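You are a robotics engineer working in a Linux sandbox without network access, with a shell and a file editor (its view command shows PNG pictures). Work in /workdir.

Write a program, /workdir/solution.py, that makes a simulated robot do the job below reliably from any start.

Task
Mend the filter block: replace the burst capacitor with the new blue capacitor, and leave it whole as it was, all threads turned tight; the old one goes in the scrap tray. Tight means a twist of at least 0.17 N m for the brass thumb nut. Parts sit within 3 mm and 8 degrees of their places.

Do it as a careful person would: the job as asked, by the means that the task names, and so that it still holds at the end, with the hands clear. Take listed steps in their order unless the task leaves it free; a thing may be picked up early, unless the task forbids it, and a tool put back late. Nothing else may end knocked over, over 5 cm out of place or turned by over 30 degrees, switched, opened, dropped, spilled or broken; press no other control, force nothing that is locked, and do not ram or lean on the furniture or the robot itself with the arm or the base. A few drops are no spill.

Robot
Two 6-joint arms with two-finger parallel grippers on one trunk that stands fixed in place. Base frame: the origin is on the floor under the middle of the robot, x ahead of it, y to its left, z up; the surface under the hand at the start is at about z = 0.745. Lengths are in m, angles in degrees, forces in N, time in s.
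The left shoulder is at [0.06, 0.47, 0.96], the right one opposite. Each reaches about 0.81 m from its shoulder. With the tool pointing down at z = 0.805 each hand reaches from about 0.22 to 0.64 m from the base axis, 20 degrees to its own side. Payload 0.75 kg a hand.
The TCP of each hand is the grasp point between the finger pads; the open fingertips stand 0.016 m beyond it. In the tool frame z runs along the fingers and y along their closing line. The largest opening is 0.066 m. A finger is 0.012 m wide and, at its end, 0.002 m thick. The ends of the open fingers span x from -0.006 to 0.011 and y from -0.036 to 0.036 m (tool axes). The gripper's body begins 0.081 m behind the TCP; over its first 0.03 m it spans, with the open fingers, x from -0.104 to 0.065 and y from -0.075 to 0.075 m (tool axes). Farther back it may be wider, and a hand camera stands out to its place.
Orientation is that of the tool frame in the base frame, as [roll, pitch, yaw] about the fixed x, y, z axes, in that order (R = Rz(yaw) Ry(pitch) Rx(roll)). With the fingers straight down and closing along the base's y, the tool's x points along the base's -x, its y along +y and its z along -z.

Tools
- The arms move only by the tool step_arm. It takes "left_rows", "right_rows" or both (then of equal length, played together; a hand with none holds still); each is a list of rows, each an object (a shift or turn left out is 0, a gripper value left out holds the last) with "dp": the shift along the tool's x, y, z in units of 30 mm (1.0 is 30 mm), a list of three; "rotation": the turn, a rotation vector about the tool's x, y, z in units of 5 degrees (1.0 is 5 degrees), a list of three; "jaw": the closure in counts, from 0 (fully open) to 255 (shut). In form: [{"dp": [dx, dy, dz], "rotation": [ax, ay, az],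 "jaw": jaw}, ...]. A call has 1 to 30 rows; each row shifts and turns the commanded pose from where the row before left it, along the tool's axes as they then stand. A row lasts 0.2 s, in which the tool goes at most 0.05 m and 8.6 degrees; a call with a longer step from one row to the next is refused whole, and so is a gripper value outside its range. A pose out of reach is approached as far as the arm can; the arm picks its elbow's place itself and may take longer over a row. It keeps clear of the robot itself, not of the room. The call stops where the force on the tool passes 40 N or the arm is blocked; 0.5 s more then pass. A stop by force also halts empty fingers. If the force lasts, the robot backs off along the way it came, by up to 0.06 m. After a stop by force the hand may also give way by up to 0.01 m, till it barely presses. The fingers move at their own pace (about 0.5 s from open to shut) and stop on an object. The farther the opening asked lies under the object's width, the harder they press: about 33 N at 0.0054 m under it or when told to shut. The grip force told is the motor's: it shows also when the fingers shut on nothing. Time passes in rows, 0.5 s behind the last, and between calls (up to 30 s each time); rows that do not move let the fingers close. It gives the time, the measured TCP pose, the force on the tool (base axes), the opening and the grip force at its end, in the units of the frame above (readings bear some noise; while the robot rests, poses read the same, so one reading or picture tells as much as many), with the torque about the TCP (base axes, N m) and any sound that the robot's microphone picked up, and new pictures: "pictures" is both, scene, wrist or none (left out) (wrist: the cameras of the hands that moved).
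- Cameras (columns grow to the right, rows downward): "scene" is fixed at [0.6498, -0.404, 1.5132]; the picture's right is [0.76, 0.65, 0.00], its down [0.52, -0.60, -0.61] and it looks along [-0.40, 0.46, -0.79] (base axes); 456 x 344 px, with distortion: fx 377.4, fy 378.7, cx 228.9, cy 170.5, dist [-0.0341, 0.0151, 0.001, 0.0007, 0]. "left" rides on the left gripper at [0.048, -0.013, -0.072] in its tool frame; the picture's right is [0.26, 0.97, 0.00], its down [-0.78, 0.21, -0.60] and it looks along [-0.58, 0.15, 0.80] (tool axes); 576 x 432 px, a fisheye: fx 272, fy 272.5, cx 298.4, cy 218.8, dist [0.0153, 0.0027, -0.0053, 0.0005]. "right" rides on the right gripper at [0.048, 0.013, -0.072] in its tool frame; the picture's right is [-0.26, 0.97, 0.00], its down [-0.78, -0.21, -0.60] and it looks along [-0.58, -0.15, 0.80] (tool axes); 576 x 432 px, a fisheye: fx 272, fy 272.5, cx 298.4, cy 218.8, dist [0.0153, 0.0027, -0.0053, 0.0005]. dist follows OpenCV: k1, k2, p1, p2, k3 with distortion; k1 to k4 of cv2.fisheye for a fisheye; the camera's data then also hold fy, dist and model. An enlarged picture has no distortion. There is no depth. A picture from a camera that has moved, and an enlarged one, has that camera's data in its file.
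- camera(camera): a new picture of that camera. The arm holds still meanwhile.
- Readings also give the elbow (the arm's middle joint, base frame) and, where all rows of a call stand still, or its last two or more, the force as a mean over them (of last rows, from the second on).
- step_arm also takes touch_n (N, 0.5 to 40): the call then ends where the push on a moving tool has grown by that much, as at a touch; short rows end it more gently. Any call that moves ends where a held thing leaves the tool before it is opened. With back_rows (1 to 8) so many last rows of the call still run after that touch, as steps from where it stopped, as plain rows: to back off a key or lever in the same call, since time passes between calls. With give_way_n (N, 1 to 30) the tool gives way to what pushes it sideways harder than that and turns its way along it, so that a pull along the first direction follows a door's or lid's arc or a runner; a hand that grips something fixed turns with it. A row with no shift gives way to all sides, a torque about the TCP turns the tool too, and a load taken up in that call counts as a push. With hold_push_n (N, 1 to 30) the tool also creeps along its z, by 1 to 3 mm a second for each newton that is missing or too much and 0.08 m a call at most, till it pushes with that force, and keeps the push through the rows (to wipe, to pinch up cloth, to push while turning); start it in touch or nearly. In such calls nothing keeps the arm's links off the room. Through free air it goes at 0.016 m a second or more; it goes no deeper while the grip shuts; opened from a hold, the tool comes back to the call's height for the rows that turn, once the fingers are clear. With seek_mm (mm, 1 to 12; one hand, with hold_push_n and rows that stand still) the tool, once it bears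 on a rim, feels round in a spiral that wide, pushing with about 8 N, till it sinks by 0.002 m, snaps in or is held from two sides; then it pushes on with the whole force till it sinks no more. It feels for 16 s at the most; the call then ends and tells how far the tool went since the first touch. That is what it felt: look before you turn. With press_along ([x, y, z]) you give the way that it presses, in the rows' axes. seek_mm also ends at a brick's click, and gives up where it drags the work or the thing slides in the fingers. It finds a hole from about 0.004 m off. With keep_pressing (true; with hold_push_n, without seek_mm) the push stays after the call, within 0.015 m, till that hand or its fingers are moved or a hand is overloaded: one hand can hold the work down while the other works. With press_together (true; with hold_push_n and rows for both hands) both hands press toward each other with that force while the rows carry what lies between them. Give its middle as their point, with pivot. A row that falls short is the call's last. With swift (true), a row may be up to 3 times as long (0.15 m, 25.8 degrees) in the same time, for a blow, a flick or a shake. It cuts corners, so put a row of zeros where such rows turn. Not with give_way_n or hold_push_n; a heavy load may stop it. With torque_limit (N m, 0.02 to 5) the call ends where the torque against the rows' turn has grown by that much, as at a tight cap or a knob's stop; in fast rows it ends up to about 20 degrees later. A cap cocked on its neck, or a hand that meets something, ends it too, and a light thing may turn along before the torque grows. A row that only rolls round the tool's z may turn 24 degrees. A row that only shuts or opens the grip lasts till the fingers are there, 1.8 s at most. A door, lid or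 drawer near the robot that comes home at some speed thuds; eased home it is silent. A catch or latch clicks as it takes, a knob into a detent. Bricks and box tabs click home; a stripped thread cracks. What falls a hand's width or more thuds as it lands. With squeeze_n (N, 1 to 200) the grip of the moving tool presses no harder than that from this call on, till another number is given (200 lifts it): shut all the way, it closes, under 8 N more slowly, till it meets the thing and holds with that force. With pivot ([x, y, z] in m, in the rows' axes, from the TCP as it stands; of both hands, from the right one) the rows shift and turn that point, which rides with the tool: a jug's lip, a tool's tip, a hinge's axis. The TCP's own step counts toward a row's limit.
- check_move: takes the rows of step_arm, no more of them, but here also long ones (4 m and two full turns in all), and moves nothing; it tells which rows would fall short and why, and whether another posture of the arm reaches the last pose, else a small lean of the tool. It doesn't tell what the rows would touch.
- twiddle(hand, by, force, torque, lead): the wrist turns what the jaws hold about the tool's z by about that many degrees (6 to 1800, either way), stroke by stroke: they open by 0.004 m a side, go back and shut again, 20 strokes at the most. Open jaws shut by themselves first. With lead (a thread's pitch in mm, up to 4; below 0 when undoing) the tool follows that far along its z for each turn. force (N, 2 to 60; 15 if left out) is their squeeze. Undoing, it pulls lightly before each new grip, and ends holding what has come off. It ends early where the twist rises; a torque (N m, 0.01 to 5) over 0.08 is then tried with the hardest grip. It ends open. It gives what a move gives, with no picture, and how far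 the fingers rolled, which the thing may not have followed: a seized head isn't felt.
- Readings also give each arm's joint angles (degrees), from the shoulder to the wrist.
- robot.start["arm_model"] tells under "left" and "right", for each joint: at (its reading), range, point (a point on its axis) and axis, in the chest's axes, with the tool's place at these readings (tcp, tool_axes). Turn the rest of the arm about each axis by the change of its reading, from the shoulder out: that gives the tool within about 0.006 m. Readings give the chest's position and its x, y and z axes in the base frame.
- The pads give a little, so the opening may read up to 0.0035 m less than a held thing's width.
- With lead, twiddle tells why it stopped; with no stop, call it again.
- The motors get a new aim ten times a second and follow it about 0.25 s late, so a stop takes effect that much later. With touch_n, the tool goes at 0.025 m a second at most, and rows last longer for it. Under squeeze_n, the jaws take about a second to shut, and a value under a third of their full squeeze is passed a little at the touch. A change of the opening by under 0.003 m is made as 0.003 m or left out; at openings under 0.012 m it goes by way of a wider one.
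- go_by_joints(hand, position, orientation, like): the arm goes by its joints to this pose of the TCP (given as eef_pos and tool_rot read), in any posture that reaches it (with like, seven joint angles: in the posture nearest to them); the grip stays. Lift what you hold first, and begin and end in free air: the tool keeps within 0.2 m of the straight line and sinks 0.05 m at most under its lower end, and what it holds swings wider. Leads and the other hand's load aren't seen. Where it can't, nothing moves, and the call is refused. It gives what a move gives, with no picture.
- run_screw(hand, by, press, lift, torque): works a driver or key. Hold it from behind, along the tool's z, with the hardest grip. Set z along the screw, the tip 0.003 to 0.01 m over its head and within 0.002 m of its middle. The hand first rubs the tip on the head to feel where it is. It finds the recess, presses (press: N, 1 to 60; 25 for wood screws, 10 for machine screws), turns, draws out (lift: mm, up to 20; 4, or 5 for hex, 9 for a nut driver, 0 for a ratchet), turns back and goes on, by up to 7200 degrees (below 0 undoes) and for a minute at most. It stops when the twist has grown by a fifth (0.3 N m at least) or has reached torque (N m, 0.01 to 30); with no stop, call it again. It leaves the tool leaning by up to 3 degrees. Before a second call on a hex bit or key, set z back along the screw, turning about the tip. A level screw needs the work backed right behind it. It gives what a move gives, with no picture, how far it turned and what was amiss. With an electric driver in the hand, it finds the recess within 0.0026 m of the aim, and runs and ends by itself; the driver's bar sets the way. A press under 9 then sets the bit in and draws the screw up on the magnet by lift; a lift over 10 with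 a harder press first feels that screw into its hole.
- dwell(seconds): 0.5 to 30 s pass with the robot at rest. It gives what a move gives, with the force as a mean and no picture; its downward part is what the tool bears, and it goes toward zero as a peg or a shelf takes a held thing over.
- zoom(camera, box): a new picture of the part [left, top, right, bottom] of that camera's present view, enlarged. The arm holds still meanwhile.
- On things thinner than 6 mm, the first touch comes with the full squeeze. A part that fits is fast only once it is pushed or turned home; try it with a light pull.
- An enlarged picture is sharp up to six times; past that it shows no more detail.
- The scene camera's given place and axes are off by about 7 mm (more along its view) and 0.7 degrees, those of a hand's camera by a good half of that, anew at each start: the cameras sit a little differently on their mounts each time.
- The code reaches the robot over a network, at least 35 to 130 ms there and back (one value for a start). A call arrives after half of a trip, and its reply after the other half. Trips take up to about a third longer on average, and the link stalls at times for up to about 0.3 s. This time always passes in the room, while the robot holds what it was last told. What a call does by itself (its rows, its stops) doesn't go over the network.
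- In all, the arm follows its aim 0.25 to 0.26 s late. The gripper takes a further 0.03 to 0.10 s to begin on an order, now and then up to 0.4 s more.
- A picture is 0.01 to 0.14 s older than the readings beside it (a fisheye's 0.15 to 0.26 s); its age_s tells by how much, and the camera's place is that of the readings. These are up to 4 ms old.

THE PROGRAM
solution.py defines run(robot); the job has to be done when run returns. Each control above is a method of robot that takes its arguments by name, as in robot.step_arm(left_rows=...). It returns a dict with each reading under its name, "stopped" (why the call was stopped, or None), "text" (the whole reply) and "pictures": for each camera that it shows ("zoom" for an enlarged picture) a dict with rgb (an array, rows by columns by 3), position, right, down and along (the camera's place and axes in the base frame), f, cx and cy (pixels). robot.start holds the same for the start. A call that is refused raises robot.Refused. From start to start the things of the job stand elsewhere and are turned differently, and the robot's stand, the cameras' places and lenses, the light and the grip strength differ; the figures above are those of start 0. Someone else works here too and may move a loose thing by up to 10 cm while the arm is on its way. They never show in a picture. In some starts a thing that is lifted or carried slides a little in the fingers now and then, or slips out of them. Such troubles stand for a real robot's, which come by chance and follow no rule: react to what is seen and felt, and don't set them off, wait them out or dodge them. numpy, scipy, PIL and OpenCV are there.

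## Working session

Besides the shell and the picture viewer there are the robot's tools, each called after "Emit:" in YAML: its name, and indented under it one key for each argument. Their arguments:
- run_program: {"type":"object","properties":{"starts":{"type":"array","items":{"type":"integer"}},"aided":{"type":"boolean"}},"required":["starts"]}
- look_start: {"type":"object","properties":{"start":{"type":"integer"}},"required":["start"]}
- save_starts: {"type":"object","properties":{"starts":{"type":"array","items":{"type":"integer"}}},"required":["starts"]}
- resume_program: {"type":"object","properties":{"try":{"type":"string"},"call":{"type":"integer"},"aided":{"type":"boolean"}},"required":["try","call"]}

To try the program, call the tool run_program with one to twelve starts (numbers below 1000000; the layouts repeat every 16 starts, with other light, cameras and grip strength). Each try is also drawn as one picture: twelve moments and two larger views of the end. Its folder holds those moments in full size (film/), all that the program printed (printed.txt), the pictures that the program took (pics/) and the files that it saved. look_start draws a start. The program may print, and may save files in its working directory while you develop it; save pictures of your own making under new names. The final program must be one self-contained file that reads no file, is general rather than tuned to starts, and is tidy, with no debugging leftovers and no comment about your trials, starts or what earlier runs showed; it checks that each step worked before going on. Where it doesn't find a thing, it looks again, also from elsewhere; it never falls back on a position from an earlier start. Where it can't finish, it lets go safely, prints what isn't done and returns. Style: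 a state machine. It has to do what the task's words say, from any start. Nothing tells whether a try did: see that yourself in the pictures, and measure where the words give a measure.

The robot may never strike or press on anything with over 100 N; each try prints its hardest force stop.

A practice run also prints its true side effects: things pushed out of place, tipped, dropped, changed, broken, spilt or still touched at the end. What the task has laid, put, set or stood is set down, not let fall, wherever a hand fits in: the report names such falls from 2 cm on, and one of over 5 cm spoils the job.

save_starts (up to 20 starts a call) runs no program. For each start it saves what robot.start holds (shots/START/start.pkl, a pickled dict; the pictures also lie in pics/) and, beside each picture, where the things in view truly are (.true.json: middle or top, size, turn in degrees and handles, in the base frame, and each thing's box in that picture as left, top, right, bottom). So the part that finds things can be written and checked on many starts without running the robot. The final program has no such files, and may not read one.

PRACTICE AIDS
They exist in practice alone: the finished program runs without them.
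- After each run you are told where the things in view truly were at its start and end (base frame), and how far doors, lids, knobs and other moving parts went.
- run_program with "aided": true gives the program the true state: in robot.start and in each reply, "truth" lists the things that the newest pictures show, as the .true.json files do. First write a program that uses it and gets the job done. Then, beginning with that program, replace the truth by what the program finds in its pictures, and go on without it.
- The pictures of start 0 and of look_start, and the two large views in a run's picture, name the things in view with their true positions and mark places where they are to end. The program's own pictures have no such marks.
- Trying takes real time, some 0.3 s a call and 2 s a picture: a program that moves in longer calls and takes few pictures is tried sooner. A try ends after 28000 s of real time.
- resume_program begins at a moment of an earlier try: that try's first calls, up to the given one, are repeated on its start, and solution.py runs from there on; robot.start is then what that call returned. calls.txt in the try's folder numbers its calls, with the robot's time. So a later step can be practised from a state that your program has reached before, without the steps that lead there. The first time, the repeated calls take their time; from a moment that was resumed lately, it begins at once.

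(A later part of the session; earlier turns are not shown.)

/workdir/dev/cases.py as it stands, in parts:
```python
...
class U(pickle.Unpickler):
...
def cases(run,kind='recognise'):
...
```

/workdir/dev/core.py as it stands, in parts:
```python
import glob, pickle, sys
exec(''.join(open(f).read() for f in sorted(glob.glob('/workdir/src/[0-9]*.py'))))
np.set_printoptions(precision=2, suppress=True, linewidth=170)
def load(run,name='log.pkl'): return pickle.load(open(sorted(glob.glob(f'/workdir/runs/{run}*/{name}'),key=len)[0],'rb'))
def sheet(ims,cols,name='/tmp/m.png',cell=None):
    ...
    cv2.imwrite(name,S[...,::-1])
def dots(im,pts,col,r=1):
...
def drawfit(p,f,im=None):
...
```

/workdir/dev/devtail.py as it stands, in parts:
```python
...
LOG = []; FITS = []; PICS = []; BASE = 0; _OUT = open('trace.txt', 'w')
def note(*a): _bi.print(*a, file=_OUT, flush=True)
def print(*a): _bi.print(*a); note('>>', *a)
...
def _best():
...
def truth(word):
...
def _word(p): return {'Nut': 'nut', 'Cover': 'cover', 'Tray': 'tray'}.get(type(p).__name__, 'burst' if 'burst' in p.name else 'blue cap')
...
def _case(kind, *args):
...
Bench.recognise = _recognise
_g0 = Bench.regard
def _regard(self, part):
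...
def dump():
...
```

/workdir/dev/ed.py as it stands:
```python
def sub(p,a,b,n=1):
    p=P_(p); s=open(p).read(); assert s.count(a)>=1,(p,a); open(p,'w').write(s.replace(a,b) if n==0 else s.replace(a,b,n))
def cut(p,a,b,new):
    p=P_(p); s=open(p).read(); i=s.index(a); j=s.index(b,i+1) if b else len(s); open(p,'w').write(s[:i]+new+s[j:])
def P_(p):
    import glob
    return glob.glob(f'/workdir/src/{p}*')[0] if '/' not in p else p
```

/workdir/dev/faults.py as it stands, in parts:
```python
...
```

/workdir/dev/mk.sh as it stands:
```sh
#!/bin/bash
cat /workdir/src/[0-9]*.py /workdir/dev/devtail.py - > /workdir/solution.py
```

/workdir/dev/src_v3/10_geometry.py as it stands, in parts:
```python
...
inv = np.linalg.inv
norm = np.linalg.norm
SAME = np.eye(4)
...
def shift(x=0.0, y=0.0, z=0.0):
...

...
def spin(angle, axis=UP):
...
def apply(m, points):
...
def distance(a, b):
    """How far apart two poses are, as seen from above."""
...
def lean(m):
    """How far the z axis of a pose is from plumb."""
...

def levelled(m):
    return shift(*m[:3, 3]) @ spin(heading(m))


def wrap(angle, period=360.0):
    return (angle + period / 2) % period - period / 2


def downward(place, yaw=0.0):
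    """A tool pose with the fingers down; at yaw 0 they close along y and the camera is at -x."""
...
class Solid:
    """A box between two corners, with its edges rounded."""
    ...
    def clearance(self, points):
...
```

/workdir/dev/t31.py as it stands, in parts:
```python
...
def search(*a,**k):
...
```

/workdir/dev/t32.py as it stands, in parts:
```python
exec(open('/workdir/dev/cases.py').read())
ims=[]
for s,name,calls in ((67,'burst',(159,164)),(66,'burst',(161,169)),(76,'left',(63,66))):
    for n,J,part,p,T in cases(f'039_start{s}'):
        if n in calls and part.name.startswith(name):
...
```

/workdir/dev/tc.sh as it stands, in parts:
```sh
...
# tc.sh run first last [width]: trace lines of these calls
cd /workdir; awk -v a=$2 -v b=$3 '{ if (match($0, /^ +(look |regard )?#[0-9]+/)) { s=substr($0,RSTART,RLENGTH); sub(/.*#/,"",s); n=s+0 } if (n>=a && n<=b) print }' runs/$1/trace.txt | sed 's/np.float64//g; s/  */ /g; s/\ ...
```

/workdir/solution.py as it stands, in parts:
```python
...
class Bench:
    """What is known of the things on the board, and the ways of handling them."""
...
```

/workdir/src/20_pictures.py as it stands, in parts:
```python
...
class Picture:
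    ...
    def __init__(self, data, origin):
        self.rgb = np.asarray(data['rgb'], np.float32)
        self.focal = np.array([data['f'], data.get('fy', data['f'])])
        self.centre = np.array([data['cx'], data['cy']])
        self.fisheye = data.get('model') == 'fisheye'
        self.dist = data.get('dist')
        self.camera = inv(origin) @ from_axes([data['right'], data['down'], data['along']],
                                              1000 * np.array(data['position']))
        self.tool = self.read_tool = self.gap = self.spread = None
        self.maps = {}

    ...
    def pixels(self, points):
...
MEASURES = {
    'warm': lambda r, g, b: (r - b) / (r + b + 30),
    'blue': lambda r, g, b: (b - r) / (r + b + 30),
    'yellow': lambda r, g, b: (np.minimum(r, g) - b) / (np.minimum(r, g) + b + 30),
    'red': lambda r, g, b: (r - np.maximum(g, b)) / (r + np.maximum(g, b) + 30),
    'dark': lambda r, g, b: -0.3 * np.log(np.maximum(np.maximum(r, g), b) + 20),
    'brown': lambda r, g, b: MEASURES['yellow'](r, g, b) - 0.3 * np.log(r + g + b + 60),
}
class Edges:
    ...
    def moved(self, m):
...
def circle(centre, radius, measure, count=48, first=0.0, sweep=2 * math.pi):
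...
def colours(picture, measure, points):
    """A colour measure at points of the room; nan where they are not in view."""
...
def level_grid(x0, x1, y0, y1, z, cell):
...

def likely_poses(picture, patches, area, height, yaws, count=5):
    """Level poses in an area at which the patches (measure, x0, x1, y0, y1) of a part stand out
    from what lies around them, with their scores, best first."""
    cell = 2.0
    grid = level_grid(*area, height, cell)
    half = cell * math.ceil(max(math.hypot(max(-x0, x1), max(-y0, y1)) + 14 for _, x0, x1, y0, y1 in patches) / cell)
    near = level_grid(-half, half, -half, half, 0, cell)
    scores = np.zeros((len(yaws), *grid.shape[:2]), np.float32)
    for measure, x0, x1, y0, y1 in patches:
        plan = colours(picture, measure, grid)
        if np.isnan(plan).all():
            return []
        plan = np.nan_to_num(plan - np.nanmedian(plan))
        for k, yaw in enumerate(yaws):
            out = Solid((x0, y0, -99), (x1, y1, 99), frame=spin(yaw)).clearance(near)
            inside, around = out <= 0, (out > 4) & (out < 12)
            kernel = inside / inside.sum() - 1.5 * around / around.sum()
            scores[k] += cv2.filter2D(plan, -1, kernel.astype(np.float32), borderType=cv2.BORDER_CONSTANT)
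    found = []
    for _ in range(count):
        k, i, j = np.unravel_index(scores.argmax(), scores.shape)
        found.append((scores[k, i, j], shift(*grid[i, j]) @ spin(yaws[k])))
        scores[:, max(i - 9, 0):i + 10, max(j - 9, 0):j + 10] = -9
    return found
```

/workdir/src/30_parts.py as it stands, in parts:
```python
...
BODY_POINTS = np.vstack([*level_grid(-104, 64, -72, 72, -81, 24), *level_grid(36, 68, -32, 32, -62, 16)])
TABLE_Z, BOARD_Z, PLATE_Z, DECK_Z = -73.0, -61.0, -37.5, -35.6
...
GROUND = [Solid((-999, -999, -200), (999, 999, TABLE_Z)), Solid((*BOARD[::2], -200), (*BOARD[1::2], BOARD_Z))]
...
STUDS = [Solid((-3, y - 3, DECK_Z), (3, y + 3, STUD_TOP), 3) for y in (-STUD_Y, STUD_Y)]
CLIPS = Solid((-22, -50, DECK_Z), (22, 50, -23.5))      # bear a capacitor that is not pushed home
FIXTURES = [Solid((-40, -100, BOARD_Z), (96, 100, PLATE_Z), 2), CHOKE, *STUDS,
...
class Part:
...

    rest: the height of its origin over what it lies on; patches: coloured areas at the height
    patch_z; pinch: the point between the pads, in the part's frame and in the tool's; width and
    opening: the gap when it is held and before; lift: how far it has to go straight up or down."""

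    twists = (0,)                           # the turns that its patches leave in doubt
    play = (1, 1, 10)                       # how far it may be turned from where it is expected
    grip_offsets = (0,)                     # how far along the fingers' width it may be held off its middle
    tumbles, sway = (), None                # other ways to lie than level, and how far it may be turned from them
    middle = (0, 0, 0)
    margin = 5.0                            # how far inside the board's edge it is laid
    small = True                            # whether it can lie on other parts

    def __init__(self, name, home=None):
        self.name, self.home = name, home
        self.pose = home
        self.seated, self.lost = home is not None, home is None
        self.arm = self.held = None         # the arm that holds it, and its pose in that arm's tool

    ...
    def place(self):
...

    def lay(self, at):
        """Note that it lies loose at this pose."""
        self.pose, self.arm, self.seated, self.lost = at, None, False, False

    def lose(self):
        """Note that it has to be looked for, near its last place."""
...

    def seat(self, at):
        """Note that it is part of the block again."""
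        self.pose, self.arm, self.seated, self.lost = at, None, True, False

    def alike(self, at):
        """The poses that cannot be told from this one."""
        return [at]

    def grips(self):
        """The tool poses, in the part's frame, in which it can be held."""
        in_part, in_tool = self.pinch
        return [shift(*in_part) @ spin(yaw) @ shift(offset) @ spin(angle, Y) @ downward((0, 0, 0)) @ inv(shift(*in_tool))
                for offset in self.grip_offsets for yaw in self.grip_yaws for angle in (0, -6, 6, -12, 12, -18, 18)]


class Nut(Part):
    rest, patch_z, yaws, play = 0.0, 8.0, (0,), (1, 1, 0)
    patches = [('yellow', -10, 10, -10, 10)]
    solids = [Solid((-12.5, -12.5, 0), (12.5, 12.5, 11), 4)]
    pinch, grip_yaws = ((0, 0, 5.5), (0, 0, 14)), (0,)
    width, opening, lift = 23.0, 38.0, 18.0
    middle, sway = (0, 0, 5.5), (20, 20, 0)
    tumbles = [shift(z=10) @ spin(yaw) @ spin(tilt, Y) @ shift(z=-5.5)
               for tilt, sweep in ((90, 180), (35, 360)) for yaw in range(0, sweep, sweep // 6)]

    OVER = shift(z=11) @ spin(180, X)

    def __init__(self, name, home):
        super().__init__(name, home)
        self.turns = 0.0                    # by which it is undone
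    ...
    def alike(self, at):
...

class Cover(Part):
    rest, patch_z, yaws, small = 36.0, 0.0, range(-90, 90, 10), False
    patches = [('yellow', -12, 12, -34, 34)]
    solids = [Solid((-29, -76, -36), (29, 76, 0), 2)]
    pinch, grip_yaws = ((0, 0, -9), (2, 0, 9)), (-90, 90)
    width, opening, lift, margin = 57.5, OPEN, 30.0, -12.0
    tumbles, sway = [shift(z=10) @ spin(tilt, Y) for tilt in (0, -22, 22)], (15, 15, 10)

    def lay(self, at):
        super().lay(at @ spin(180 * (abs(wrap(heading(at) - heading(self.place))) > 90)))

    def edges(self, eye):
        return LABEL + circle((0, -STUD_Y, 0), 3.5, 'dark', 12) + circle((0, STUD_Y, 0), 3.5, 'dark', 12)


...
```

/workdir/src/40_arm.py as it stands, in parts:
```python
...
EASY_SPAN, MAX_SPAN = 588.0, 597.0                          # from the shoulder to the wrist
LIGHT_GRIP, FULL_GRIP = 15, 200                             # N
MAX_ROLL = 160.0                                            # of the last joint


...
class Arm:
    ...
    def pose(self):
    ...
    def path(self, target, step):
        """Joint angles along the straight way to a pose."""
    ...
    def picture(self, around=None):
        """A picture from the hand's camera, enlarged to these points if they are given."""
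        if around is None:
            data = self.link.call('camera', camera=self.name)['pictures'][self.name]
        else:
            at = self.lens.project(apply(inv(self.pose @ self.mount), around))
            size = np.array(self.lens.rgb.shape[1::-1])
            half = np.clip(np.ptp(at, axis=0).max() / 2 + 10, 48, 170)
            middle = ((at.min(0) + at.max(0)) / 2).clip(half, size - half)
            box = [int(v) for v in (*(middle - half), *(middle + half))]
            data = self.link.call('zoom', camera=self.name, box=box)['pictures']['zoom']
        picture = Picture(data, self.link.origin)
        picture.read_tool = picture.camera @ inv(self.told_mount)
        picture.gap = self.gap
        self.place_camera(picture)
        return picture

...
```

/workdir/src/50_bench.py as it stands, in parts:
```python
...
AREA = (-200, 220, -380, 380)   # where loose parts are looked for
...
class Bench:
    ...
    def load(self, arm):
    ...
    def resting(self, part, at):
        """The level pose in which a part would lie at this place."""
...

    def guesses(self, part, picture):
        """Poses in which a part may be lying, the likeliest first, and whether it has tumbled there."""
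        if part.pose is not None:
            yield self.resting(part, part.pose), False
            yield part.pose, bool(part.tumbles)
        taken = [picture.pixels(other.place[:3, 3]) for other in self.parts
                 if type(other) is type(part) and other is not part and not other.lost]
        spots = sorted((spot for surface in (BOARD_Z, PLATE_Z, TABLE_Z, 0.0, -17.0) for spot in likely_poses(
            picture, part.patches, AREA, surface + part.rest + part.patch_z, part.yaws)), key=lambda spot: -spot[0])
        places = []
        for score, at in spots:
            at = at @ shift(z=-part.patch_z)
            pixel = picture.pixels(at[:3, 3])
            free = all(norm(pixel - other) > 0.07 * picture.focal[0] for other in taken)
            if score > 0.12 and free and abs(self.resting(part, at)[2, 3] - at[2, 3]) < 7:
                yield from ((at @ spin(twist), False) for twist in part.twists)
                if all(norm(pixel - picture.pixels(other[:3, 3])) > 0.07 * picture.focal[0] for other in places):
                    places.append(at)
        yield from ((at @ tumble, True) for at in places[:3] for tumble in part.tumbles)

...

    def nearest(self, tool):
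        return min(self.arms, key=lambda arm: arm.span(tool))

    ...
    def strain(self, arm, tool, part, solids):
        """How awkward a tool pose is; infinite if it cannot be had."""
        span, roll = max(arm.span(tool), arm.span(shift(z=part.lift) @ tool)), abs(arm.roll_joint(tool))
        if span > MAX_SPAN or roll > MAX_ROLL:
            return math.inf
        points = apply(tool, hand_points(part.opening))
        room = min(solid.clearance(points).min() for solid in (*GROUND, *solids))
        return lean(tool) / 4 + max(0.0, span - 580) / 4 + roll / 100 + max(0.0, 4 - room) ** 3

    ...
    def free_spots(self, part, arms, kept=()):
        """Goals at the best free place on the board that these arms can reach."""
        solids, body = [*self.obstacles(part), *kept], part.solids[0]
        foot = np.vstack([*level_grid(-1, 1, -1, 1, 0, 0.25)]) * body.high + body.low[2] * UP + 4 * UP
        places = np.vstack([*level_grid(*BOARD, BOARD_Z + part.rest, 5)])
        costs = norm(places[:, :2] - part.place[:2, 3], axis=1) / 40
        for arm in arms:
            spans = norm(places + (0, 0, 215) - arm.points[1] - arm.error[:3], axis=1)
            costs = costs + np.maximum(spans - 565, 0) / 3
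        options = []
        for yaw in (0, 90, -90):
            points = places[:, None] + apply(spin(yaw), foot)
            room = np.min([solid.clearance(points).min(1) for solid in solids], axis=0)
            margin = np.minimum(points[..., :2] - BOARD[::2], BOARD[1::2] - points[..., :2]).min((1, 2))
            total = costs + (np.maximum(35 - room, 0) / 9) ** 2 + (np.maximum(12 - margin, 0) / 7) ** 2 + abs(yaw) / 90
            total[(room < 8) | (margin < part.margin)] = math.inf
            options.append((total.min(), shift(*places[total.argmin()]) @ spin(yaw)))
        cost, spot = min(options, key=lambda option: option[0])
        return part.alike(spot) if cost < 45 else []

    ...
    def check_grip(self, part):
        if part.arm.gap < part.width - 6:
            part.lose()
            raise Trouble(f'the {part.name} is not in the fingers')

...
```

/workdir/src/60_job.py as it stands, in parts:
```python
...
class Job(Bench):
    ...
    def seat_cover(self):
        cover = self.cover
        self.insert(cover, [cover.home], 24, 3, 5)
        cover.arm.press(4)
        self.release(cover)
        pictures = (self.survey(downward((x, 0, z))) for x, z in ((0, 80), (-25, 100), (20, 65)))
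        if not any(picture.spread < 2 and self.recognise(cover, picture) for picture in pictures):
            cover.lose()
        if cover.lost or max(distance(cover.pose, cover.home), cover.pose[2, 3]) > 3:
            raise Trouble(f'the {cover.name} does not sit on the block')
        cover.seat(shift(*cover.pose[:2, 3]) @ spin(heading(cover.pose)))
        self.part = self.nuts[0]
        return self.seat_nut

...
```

```bash
cd /workdir; cat > dev/t33.py <<'E'
exec(open('/workdir/dev/cases.py').read())
ims=[]
for s,name,after in ((67,'burst',150),(66,'burst',151),(76,'left',57),(77,'right',362),(71,'new',172),(74,'cover',130)):
    for n,J,part,p,T in cases(f'039_start{s}'):
        if n>after and part.name.startswith(name) and T:
            im=p.rgb.astype(np.uint8).copy(); u=p.pixels(T[0][0]); cv2.circle(im,(int(u[0]),int(u[1])),30,(0,255,0),1); cv2.putText(im,f'{s} {n}',(2,14),0,.5,(255,255,255)); ims.append(im); break
sheet(ims,3)
E
python3 dev/t33.py
```

```text
(no output)
```

View /tmp/m.png

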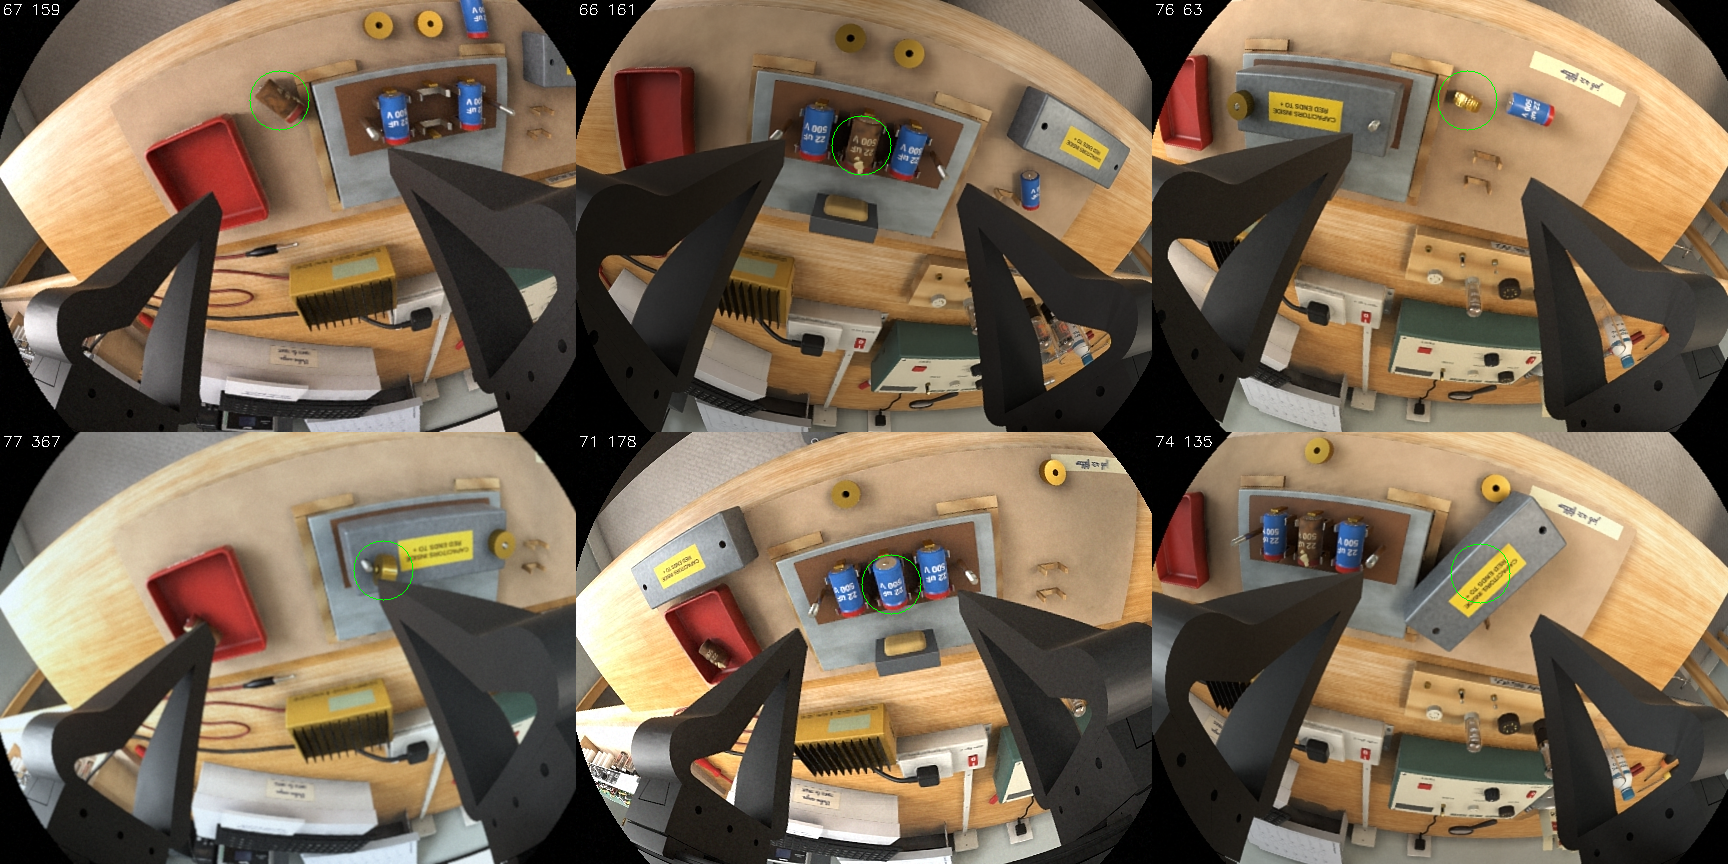

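```bash
cd /workdir; cp -r src dev/src_v4
cat > dev/t34.py <<'E'
# collect recognise cases in which the part was lost and is in view -> dev/lost.pkl
exec(open('/workdir/dev/cases.py').read())
import os
out=[]
for d in sorted(glob.glob('/workdir/runs/03[5-9]_*')):
    run=os.path.basename(d)
    if not os.path.exists(d+'/cases.pkl') or 'not in the fingers' not in open(d+'/trace.txt').read() and 'FAULT' not in open(d+'/trace.txt').read(): continue
    seen=set(); k=0
    try:
      for n,J,part,p,T in cases(run):
        if not part.lost or part.pose is None or not T: continue
        key=(part.name,tuple((p.camera[:3,3]/25).round()),tuple((T[0][0]/10).round()))
        if key in seen or np.isnan(colours(p,'red',T[0][0]+np.array([[8,8,0],[-8,8,0],[8,-8,0],[-8,-8,0.]]))).any(): continue
        if norm(T[0][0][:2]-p.tool[:2,3])>130: continue
        seen.add(key); p.maps={}; p.rgb=p.rgb.astype(np.uint8); J.link.start=J.link.readings=None
        for a in J.arms: a.lens=None
        out.append((run,n,J,part,p,T[0])); k+=1
    except Exception as e: print(run,'err',e)
    print(run,k,{(o[3].name,tuple(o[5][0].round()),o[5][2]) for o in out if o[0]==run})
import types; sys.modules['__main__'].__dict__.update(globals())
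pickle.dump(out,open('/workdir/dev/lost.pkl','wb'))
E
python3 dev/t34.py 2>&1 | sed 's/np.float64//g'; ls -la dev/lost.pkl
```

```text
036_start49 0 set()
039_start18 2 {('cover', ((-1.0), (1.0), (-18.0)), 0), ('left nut', ((-79.0), (16.0), (-56.0)), 0)}
039_start66 7 {('burst capacitor', ((0.0), (0.0), (-14.0)), 2)}
039_start67 3 {('burst capacitor', ((-32.0), (-132.0), (-50.0)), 92)}
039_start68 5 {('cover', ((9.0), (3.0), (-8.0)), 24), ('new capacitor', ((-14.0), (236.0), (-50.0)), 9)}
039_start69 0 set()
039_start71 4 {('new capacitor', ((1.0), (1.0), (-16.0)), 15)}
039_start72 5 {('right nut', ((-70.0), (-26.0), (-56.0)), 0), ('cover', ((-9.0), (2.0), (-8.0)), 24), ('cover', ((1.0), (0.0), (-18.0)), 0)}
039_start73 0 set()
039_start74 2 {('cover', ((1.0), (155.0), (-31.0)), 11)}
039_start75 2 {('cover', ((-49.0), (215.0), (-43.0)), 0), ('left nut', ((33.0), (228.0), (-56.0)), 0)}
039_start76 2 {('left nut', ((-25.0), (134.0), (-49.0)), 90)}
039_start77 2 {('new capacitor', ((-79.0), (9.0), (-50.0)), 9), ('right nut', ((4.0), (-146.0), (-56.0)), 0)}
-rw-r--r-- 1 agent agent 25829693 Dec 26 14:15 dev/lost.pkl
```

```bash
cd /workdir; cat > dev/t35.py <<'E'
exec(open('/workdir/dev/cases.py').read())
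import os
D=U(open('/workdir/dev/lost.pkl','rb')).load()
def lp(picture, patches, area, height, yaws, count, clip, ring):
    cell = 2.0
    grid = level_grid(*area, height, cell)
    half = cell * math.ceil(max(math.hypot(max(-x0, x1), max(-y0, y1)) + 14 for _, x0, x1, y0, y1 in patches) / cell)
    near = level_grid(-half, half, -half, half, 0, cell)
    scores = np.zeros((len(yaws), *grid.shape[:2]), np.float32)
    for measure, x0, x1, y0, y1 in patches:
        plan = colours(picture, measure, grid)
        plan = np.nan_to_num(plan - np.nanmedian(plan)).clip(*clip)
        for k, yaw in enumerate(yaws):
            out = Solid((x0, y0, -99), (x1, y1, 99), frame=spin(yaw)).clearance(near)
            inside, around = out <= 0, (out > 4) & (out < 12)
            kernel = inside / inside.sum() - ring * around / around.sum()
            scores[k] += cv2.filter2D(plan, -1, kernel.astype(np.float32), borderType=cv2.BORDER_CONSTANT)
    found = []
    for _ in range(count):
        k, i, j = np.unravel_index(scores.argmax(), scores.shape)
        found.append((scores[k, i, j], shift(*grid[i, j]) @ spin(yaws[k])))
        scores[:, max(i - 9, 0):i + 10, max(j - 9, 0):j + 10] = -9
    return found
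def rank(J,part,p,T,clip,ring,w,half,far):
    p.maps={}
    MEASURES['brown']=lambda r,g,b: MEASURES['yellow'](r,g,b)-w*np.log(r+g+b+60)
    patches=[('yellow',-half,half,-half,half)] if isinstance(part,Nut) else part.patches
    taken=[p.pixels(o.place[:3,3]) for o in J.parts if type(o) is type(part) and o is not part and not o.lost]
    spots=[]
    for surface in (BOARD_Z,PLATE_Z,TABLE_Z,0.,-20.):
        for sc,at in lp(p,patches,AREA,surface+part.rest+part.patch_z,part.yaws,8,clip,ring):
            at=at@shift(z=-part.patch_z); u=p.pixels(at[:3,3])
            if all(norm(u-o)>.05*p.focal[0] for o in taken) and abs(J.resting(part,at)[2,3]-at[2,3])<7: spots.append((sc-far*distance(at,part.pose)/1000,sc,u))
    spots.sort(key=lambda s:-s[0]); P=[]; tu=p.pixels(T[0]+(0,0,18*isinstance(part,Cover)))
    for s,sc,u in spots:
        if all(norm(u-o)>.07*p.focal[0] for o in P):
            P.append(u)
            if norm(u-tu)<14+10*isinstance(part,Cover): return f'{len(P)}({sc:.2f})'
    return '-'
V=eval(sys.argv[1])
for run,n,J,part,p,T in D:
    p.rgb=p.rgb.astype(np.float32)
    if len(sys.argv)>2 and not any(w in part.name for w in sys.argv[2:]): continue
    print(run[-2:],n,part.name[:5],T[2],' '.join(f'{rank(J,part,p,T,*v):9}' for v in V))
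E
time python3 dev/t35.py "[((-9,9),1.5,.3,10,0),((0,9),1.5,.3,10,0),((0,9),1.5,.2,7,0),((0,9),1,.2,7,0),((0,9),1,.3,7,1),((0,.3),1,.2,7,1),((0,9),1,.1,7,1)]" nut burst new
```

```text
18 62 left  0 4(0.24)   3(0.24)   2(0.23)   3(0.24)   1(0.24)   1(0.24)   1(0.24)  
66 161 burst 2 -         -         -         -         -         -         -        
66 166 burst 2 -         -         -         -         -         -         -        
66 169 burst 2 -         -         -         -         -         -         -        
66 180 burst 2 -         -         -         -         -         -         -        
66 278 burst 2 -         -         -         -         -         -         -        
66 398 burst 2 -         -         -         -         -         -         -        
66 418 burst 2 -         -         -         -         -         -         -        
67 159 burst 92 -         1(0.30)   1(0.28)   2(0.32)   1(0.34)   1(0.32)   1(0.29)  
67 177 burst 92 -         2(0.27)   3(0.25)   4(0.29)   2(0.32)   1(0.29)   -        
67 186 burst 92 -         1(0.31)   1(0.30)   2(0.33)   1(0.36)   1(0.33)   2(0.30)  
68 188 new c 9 1(0.88)   1(0.71)   1(0.71)   1(0.72)   1(0.72)   1(0.51)   1(0.72)  
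71 178 new c 15 1(0.86)   1(0.61)   1(0.61)   1(0.64)   1(0.64)   1(0.39)   1(0.64)  
71 184 new c 15 1(0.88)   1(0.64)   1(0.64)   1(0.66)   1(0.66)   1(0.41)   1(0.66)  
71 196 new c 15 1(0.90)   1(0.65)   1(0.65)   1(0.68)   1(0.68)   1(0.42)   1(0.68)  
71 234 new c 15 1(0.87)   1(0.62)   1(0.62)   1(0.65)   1(0.65)   1(0.40)   1(0.65)  
72 106 right 0 4(0.23)   3(0.23)   3(0.21)   3(0.22)   2(0.22)   1(0.22)   2(0.22)  
75 57 left  0 1(0.25)   1(0.24)   1(0.23)   1(0.24)   1(0.24)   1(0.24)   1(0.24)  
76 63 left  90 -         4(0.11)   3(0.17)   3(0.19)   3(0.19)   3(0.18)   3(0.19)  
76 75 left  90 5(0.14)   3(0.13)   2(0.19)   3(0.20)   3(0.20)   2(0.20)   3(0.20)  
77 109 right 0 4(0.24)   3(0.24)   1(0.21)   3(0.24)   1(0.24)   1(0.23)   1(0.24)  
77 198 new c 9 1(0.97)   1(0.76)   1(0.76)   1(0.77)   1(0.77)   1(0.52)   1(0.77)  
real	2m0.940s
user	2m0.656s
sys	0m0.416s
```

```bash
cd /workdir; cat > /tmp/e.py <<'E'
exec(open('/workdir/dev/ed.py').read())
sub('20',"        self.tool = self.read_tool = self.gap = self.spread = None","        self.arm = self.tool = self.read_tool = self.gap = self.spread = None")
sub('20',"MEASURES['yellow'](r, g, b) - 0.3 * np.log(r + g + b + 60)","MEASURES['yellow'](r, g, b) - 0.25 * np.log(r + g + b + 60)")
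sub('20',"plan = np.nan_to_num(plan - np.nanmedian(plan))","plan = np.nan_to_num(plan - np.nanmedian(plan)).clip(0)")
sub('20',"inside / inside.sum() - 1.5 * around / around.sum()","inside / inside.sum() - 1.2 * around / around.sum()")
sub('40',"        picture.gap = self.gap\n","        picture.arm, picture.gap = self, self.gap\n")
sub('30',"CLIPS = Solid(","CLUTTER = Solid((135, -999, -200), (999, 999, 0))       # the other things on the table\nCLIPS = Solid(")
sub('30',"""        self.pose = home
        self.seated, self.lost = home is not None, home is None
""","""        self.pose = home
        self.seated, self.lost, self.tumbled = home is not None, home is None, False
""")
cut('30',"    def lay(self, at):\n        \"\"\"Note that it lies","    def seat(",'''    def lay(self, at):
        """Note that it lies loose at this pose."""
        self.pose, self.arm, self.seated, self.lost, self.tumbled = at, None, False, False, False

''')
sub('30',"""        self.pose, self.arm, self.seated, self.lost = at, None, True, False
""","""        self.lay(at)
        self.seated = True
""")
sub('30','''    def grips(self):
        """The tool''','''    def ways_down(self, spot):
        """The poses in which it may be let go at a spot."""
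        return self.alike(spot)

    def grips(self):
        """The tool''')
cut('30',"    tumbles, sway = (), None","    margin =",'''    tumbles, sway = (), None                # other ways to lie than level, and how far it may be turned from them
    middle, size = (0, 0, 0), 25.0
''')
cut('30',"    patches = [('yellow', -10, 10","    solids",'''    patches = [('yellow', -8, 8, -8, 8)]
''')
cut('30',"    middle, sway = (0, 0, 5.5)","    def __init__",'''    middle, size, sway = (0, 0, 5.5), 14.0, (20, 20, 20)
    tumbles = [SAME] + [shift(z=11) @ spin(yaw) @ spin(tilt, Y) @ shift(z=-5.5)
                        for tilt, sweep in ((90, 180), (35, 360)) for yaw in range(0, sweep, sweep // 6)]
    OVER = shift(z=11) @ spin(180, X)

''')
cut('30',"    def alike(self, at):\n        return [levelled","class Cover",'''    def alike(self, at):
        x, y, _ = at[:3, 2] * math.copysign(1, at[2, 2])
        tilt = spin(math.degrees(math.atan2(y, x))) @ spin(lean(at), Y) if lean(at) > 6 else SAME
        return [shift(*apply(at, self.middle)) @ tilt @ spin(yaw) @ shift(z=-5.5) for yaw in range(0, 360, 30)]

    def ways_down(self, spot):
        """One that was picked up on its rim is let go so tilted that it topples over."""
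        level = self.alike(spot)
        return level + [at @ shift(z=13) @ spin(tilt, Y) @ shift(z=-5.5) for at in level for tilt in (-55, 55)]

    def grips(self):
        return super().grips() + [shift(z=5.5) @ spin(angle, Y) @ downward((0, 0, 0)) @ shift(-3, 0, -10)
                                  for angle in (-90, -70, 70, 90)]


''')
sub('30',"    tumbles, sway = [shift(z=10) @ spin(tilt, Y) for tilt in (0, -22, 22)], (15, 15, 10)","    tumbles, sway, size = [shift(z=10) @ spin(tilt, Y) for tilt in (0, -22, 22)], (15, 15, 10), 70.0")
cut('10',"def levelled(","def wrap","")
cut('50',"    def guesses(","    def nearest(",'''    def lose(self, part):
        """Note that a part has to be looked for, near its last place."""
        part.lay(self.resting(part, part.place))
        part.lost = True

    def places(self, part, picture):
        """Level poses in which a part may be lying, the likeliest first."""
        if part.pose is not None:
            yield self.resting(part, part.pose)
        spots = [(score - (0 if part.pose is None else distance(at, part.pose) / 1000), at @ shift(z=-part.patch_z))
                 for surface in (BOARD_Z, PLATE_Z, TABLE_Z, 0.0, -20.0)
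                 for score, at in likely_poses(picture, part.patches, AREA, surface + part.rest + part.patch_z, part.yaws)
                 if score > 0.1]
        taken = [other.place for other in self.parts if type(other) is type(part) and other is not part and not other.lost]
        for _, at in sorted(spots, key=lambda spot: -spot[0]):
            apart = [norm(np.diff(picture.pixels([at[:3, 3], other[:3, 3]]), axis=0)) for other in taken]
            if min(apart, default=math.inf) > 0.07 * picture.focal[0] and abs(self.resting(part, at)[2, 3] - at[2, 3]) < 7:
                yield from (at @ spin(twist) for twist in part.twists)

    def recognise(self, part, picture):
        """Note where a part that lies about is, if it is in the picture that was just taken."""
        best, found, tried = 0.58, None, []
        for at in self.places(part, picture):
            fit = search(picture, self.model(part, at), at, (6, 6, min(1 + picture.spread, 4), *part.play), 8)
            if fit.share > best:
                best, found = fit.share, fit.pose
            if distance(at, picture.tool) < 150 and all(distance(at, other) > 15 for other in tried):
                tried.append(at)
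            if best > 0.78 or part.tumbled:
                break
        if best <= 0.78 and part.tumbles and (found is None or part.lost or part.tumbled):
            if any(self.examine(part, picture.arm, at) for at in tried[:4]):
                return True
        if found is not None:
            part.lay(found)
        return found is not None

    def examine(self, part, arm, at):
        """Look closely for a part that may have tumbled near this level pose."""
        picture = arm.picture(apply(at, circle(part.middle, part.size + 18, None).points))
        best, found = 0.55, None
        for tumble in [inv(at) @ part.pose] * part.tumbled + part.tumbles if part.tumbled else part.tumbles:
            model = self.model(part, at @ tumble)
            fit = search(picture, lambda eye: model(apply(inv(tumble), eye)).moved(tumble), at, (10, 10, 10, *part.sway), 18,
                         pivot=apply(tumble, part.middle), reaches=(40, 24, 14, 8, 6))
            if fit.share > best:
                best, found = fit.share, fit.pose @ tumble
            if best > 0.75:
                break
        if found is not None:
            part.lay(found)
            part.tumbled = lean(found) > 6 or abs(self.resting(part, found)[2, 3] - found[2, 3]) > 4
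        return found is not None

''')
sub('50',"for tumble in [inv(at) @ part.pose] * part.tumbled + part.tumbles if part.tumbled else part.tumbles:","for tumble in [inv(at) @ part.pose, *part.tumbles] if part.tumbled else part.tumbles:")
sub('50',"part.lose()","self.lose(part)",0)
sub('60',"cover.lose()","self.lose(cover)")
sub('50',"return part.alike(spot) if cost","return part.ways_down(spot) if cost")
sub('50',"if span > MAX_SPAN or roll > MAX_ROLL:","if span > MAX_SPAN or roll > MAX_ROLL or tool[2, 2] > -math.cos(math.radians(MAX_LEAN)):")
sub('50',"""        room = min(solid.clearance(points).min() for solid in (*GROUND, *solids))
""","""        room = min(CLUTTER.clearance(apply(tool, BODY_POINTS)).min(),
                   *(solid.clearance(points).min() for solid in (*GROUND, *solids)))
""")
sub('40',"MAX_ROLL = 160.0                                            # of the last joint\n","MAX_ROLL, MAX_LEAN = 160.0, 42.0                            # of the last joint, and of the tool from plumb\n")
sub('20',"def likely_poses(picture, patches, area, height, yaws, count=5):","def likely_poses(picture, patches, area, height, yaws, count=6):")
E
python3 /tmp/e.py; grep -n "levelled\|\.lose()" src/*.py; python3 - <<'E'
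import pickle,glob
s=pickle.load(open(sorted(glob.glob('/workdir/shots/*/start.pkl'))[0],'rb'))
print(s['arm_model']['left']['range'], s['arm_model']['left']['at'])
E
cat dev/t28.py
```

```text
[[-175.0, 175.0], [-104.0, 70.0], [0.0, 0.0], [2.0, 178.0], [-175.0, 175.0], [-105.0, 126.0], [-175.0, 175.0]] [49.8, 4.86, 0.0, 82.79, 0.11, 93.57, 49.58]
exec(open('/workdir/dev/t13.py').read().split("if __name__")[0])
import re,time
for d in sorted(glob.glob('/workdir/runs/038*'))+['/workdir/runs/035_start%d'%s for s in (21,24,27,30,33,49)]+['/workdir/runs/032_start20','/workdir/runs/030_start3']:
    T=open(d+'/trace.txt').read(); run=d.split('/')[-1]; out=run[4:]
    for st in ('scrap_old','seat_new'):
        J=job(run,int(re.search(f'== {st} at call (\\d+)',T)[1])); t=time.time()
        part,goals=(J.old,J.tray_goals()) if st=='scrap_old' else (J.new,J.new.alike(J.slot))
        p=J.plan(part,goals); how=''
        if p is None: goals=J.free_spots(part,J.arms); p=J.plan(part,goals); how='REGRIP'
        if p is None: out+=' | none'; continue
        arm,tool,held=p; S=J.obstacles(part); c,g=J.best_goal(arm,part,held,goals)
        out+=f' | {how} {arm.name[0]} off {apply(inv(held),part.pinch[1])[0]:3.0f} lean {lean(tool):2.0f} s {J.strain(arm,tool,part,S):4.1f} > lean {lean(g@inv(held)):2.0f} s {c:4.1f} {time.time()-t:.1f}s'
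    print(out)
```

```bash
cd /workdir; cat > /tmp/e.py <<'E'
exec(open('/workdir/dev/ed.py').read())
sub('/workdir/dev/devtail.py',"_g0 = Bench.regard","""_x0 = Bench.examine
def _examine(self, part, arm, at):
    _case('examine', part, arm, at); t = _tm.process_time(); ok = _x0(self, part, arm, at)
    note(f'    examine #{BASE + len(LOG)} {part.name} at {at[:3,3].round()} {ok} {_best()} {_tm.process_time() - t:.0f}s', f'{apply(part.pose, part.middle)} axis {part.pose[:3, 0 if isinstance(part, Capacitor) else 2]}' if ok else '', truth(_word(part))); return ok
Bench.examine = _examine
_g0 = Bench.regard""")
E
python3 /tmp/e.py; python3 dev/t28.py 2>&1 | tail -22
cat dev/faults.py - <<'E' | dev/mk.sh
FAULTS = {66: [('burst', 0, .5), ('cover2', 0, .5), ('left2', 2, 1)], 67: [('burst', 1, .4), ('cover2', 1, .5), ('right2', 1, .8)], 68: [('left', 0, .6), ('cover2', 2, 1)],
 71: [('new', 2, 1), ('right2', 1, .8), ('left', 1, .2)], 72: [('cover', 0, 1), ('burst', 2, 1), ('left2', 1, .9)],
 74: [('cover', 1, .7), ('burst', 1, .15), ('right2', 2, .5)], 76: [('left', 0, 1), ('right', 1, .3), ('burst', 0, 1)], 77: [('right', 0, 1), ('right2', 2, 1)],
 78: [('left', 0, .8), ('right', 0, .5), ('left2', 2, .7), ('right2', 1, .9)], 79: [('left', 1, .15), ('right', 1, .4), ('left2', 1, .7), ('right2', 1, .6)],
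 80: [('left', 1, .35), ('right', 1, .2), ('left2', 1, .5), ('right2', 2, .3)], 81: [('left', 1, .5), ('right', 0, 1), ('left2', 1, 1), ('right2', 1, .4)]}
E
python3 -c "import ast;ast.parse(open('/workdir/solution.py').read())"
```

```text
start18 |  r off   0 lean  8 s  2.6 > lean  0 s  0.2 1.2s | REGRIP l off -14 lean  0 s  0.8 > lean  4 s  2.9 4.5s
start22 |  r off   0 lean 14 s  4.9 > lean  2 s  0.5 1.0s |  l off   0 lean  0 s  0.4 > lean  0 s  0.7 0.7s
start23 |  r off   0 lean  0 s  0.6 > lean  1 s  0.3 1.1s |  l off   0 lean  8 s 14.2 > lean  0 s  1.2 0.9s
start26 |  l off   0 lean  0 s  0.4 > lean 20 s  5.9 0.9s |  l off   0 lean  0 s  0.6 > lean  0 s  0.4 0.7s
start57 |  l off   0 lean  0 s  0.4 > lean 10 s  4.2 0.9s |  l off   0 lean  0 s  0.4 > lean  0 s  0.4 0.8s
start58 |  l off   0 lean  0 s  0.4 > lean 20 s  6.0 1.0s |  l off   0 lean  0 s  0.5 > lean  0 s  0.4 0.7s
start59 |  r off  -0 lean 20 s  6.2 > lean  1 s  0.4 1.2s |  l off   0 lean  0 s  0.4 > lean  0 s  0.5 0.8s
start60 |  r off   0 lean  0 s  0.5 > lean  0 s  0.1 1.1s |  l off   0 lean  0 s  0.5 > lean  0 s  2.0 0.7s
start61 |  r off   0 lean 10 s  3.8 > lean  4 s  1.0 1.0s |  l off   0 lean  0 s  0.5 > lean  0 s  0.5 1.1s
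start62 |  r off   0 lean 14 s  4.8 > lean  2 s  0.6 0.9s |  l off   0 lean  0 s  1.2 > lean  0 s  0.5 0.7s
start63 |  r off   0 lean  0 s  0.6 > lean  0 s  0.2 1.3s |  l off   0 lean  0 s  0.2 > lean  0 s  0.6 0.5s
start65 |  l off   0 lean  0 s  0.4 > lean 30 s 10.3 1.0s |  l off   0 lean  0 s  0.5 > lean  0 s  0.4 0.7s
start21 |  l off   0 lean  0 s  0.5 > lean 20 s  5.1 0.9s |  l off   0 lean  1 s  0.3 > lean  0 s  1.3 0.4s
start24 |  r off   0 lean  4 s  2.2 > lean  0 s  0.1 1.2s |  l off   0 lean  0 s  1.1 > lean  0 s  0.5 0.9s
start27 |  r off  -0 lean 20 s  6.5 > lean  2 s  0.6 1.2s |  l off   0 lean  0 s  0.4 > lean  0 s  0.5 0.8s
start30 |  r off   0 lean 14 s  4.8 > lean  3 s  0.7 1.0s |  l off   0 lean  0 s  1.2 > lean  0 s  0.5 0.7s
start33 |  l off   0 lean  0 s  0.4 > lean 30 s  9.8 1.0s |  l off   0 lean  1 s  0.6 > lean  0 s  0.4 0.7s
start49 |  l off   0 lean  0 s  0.4 > lean 30 s  9.8 1.0s |  l off   0 lean  0 s  0.6 > lean  0 s  0.4 0.7s
start20 |  r off   0 lean  4 s  1.5 > lean  0 s  0.1 0.8s |  l off   0 lean  6 s  1.5 > lean 10 s  4.0 0.4s
start3 |  l off   0 lean  6 s  2.0 > lean 36 s 10.7 1.0s |  l off   0 lean  0 s  0.6 > lean  0 s  0.5 0.8s
```

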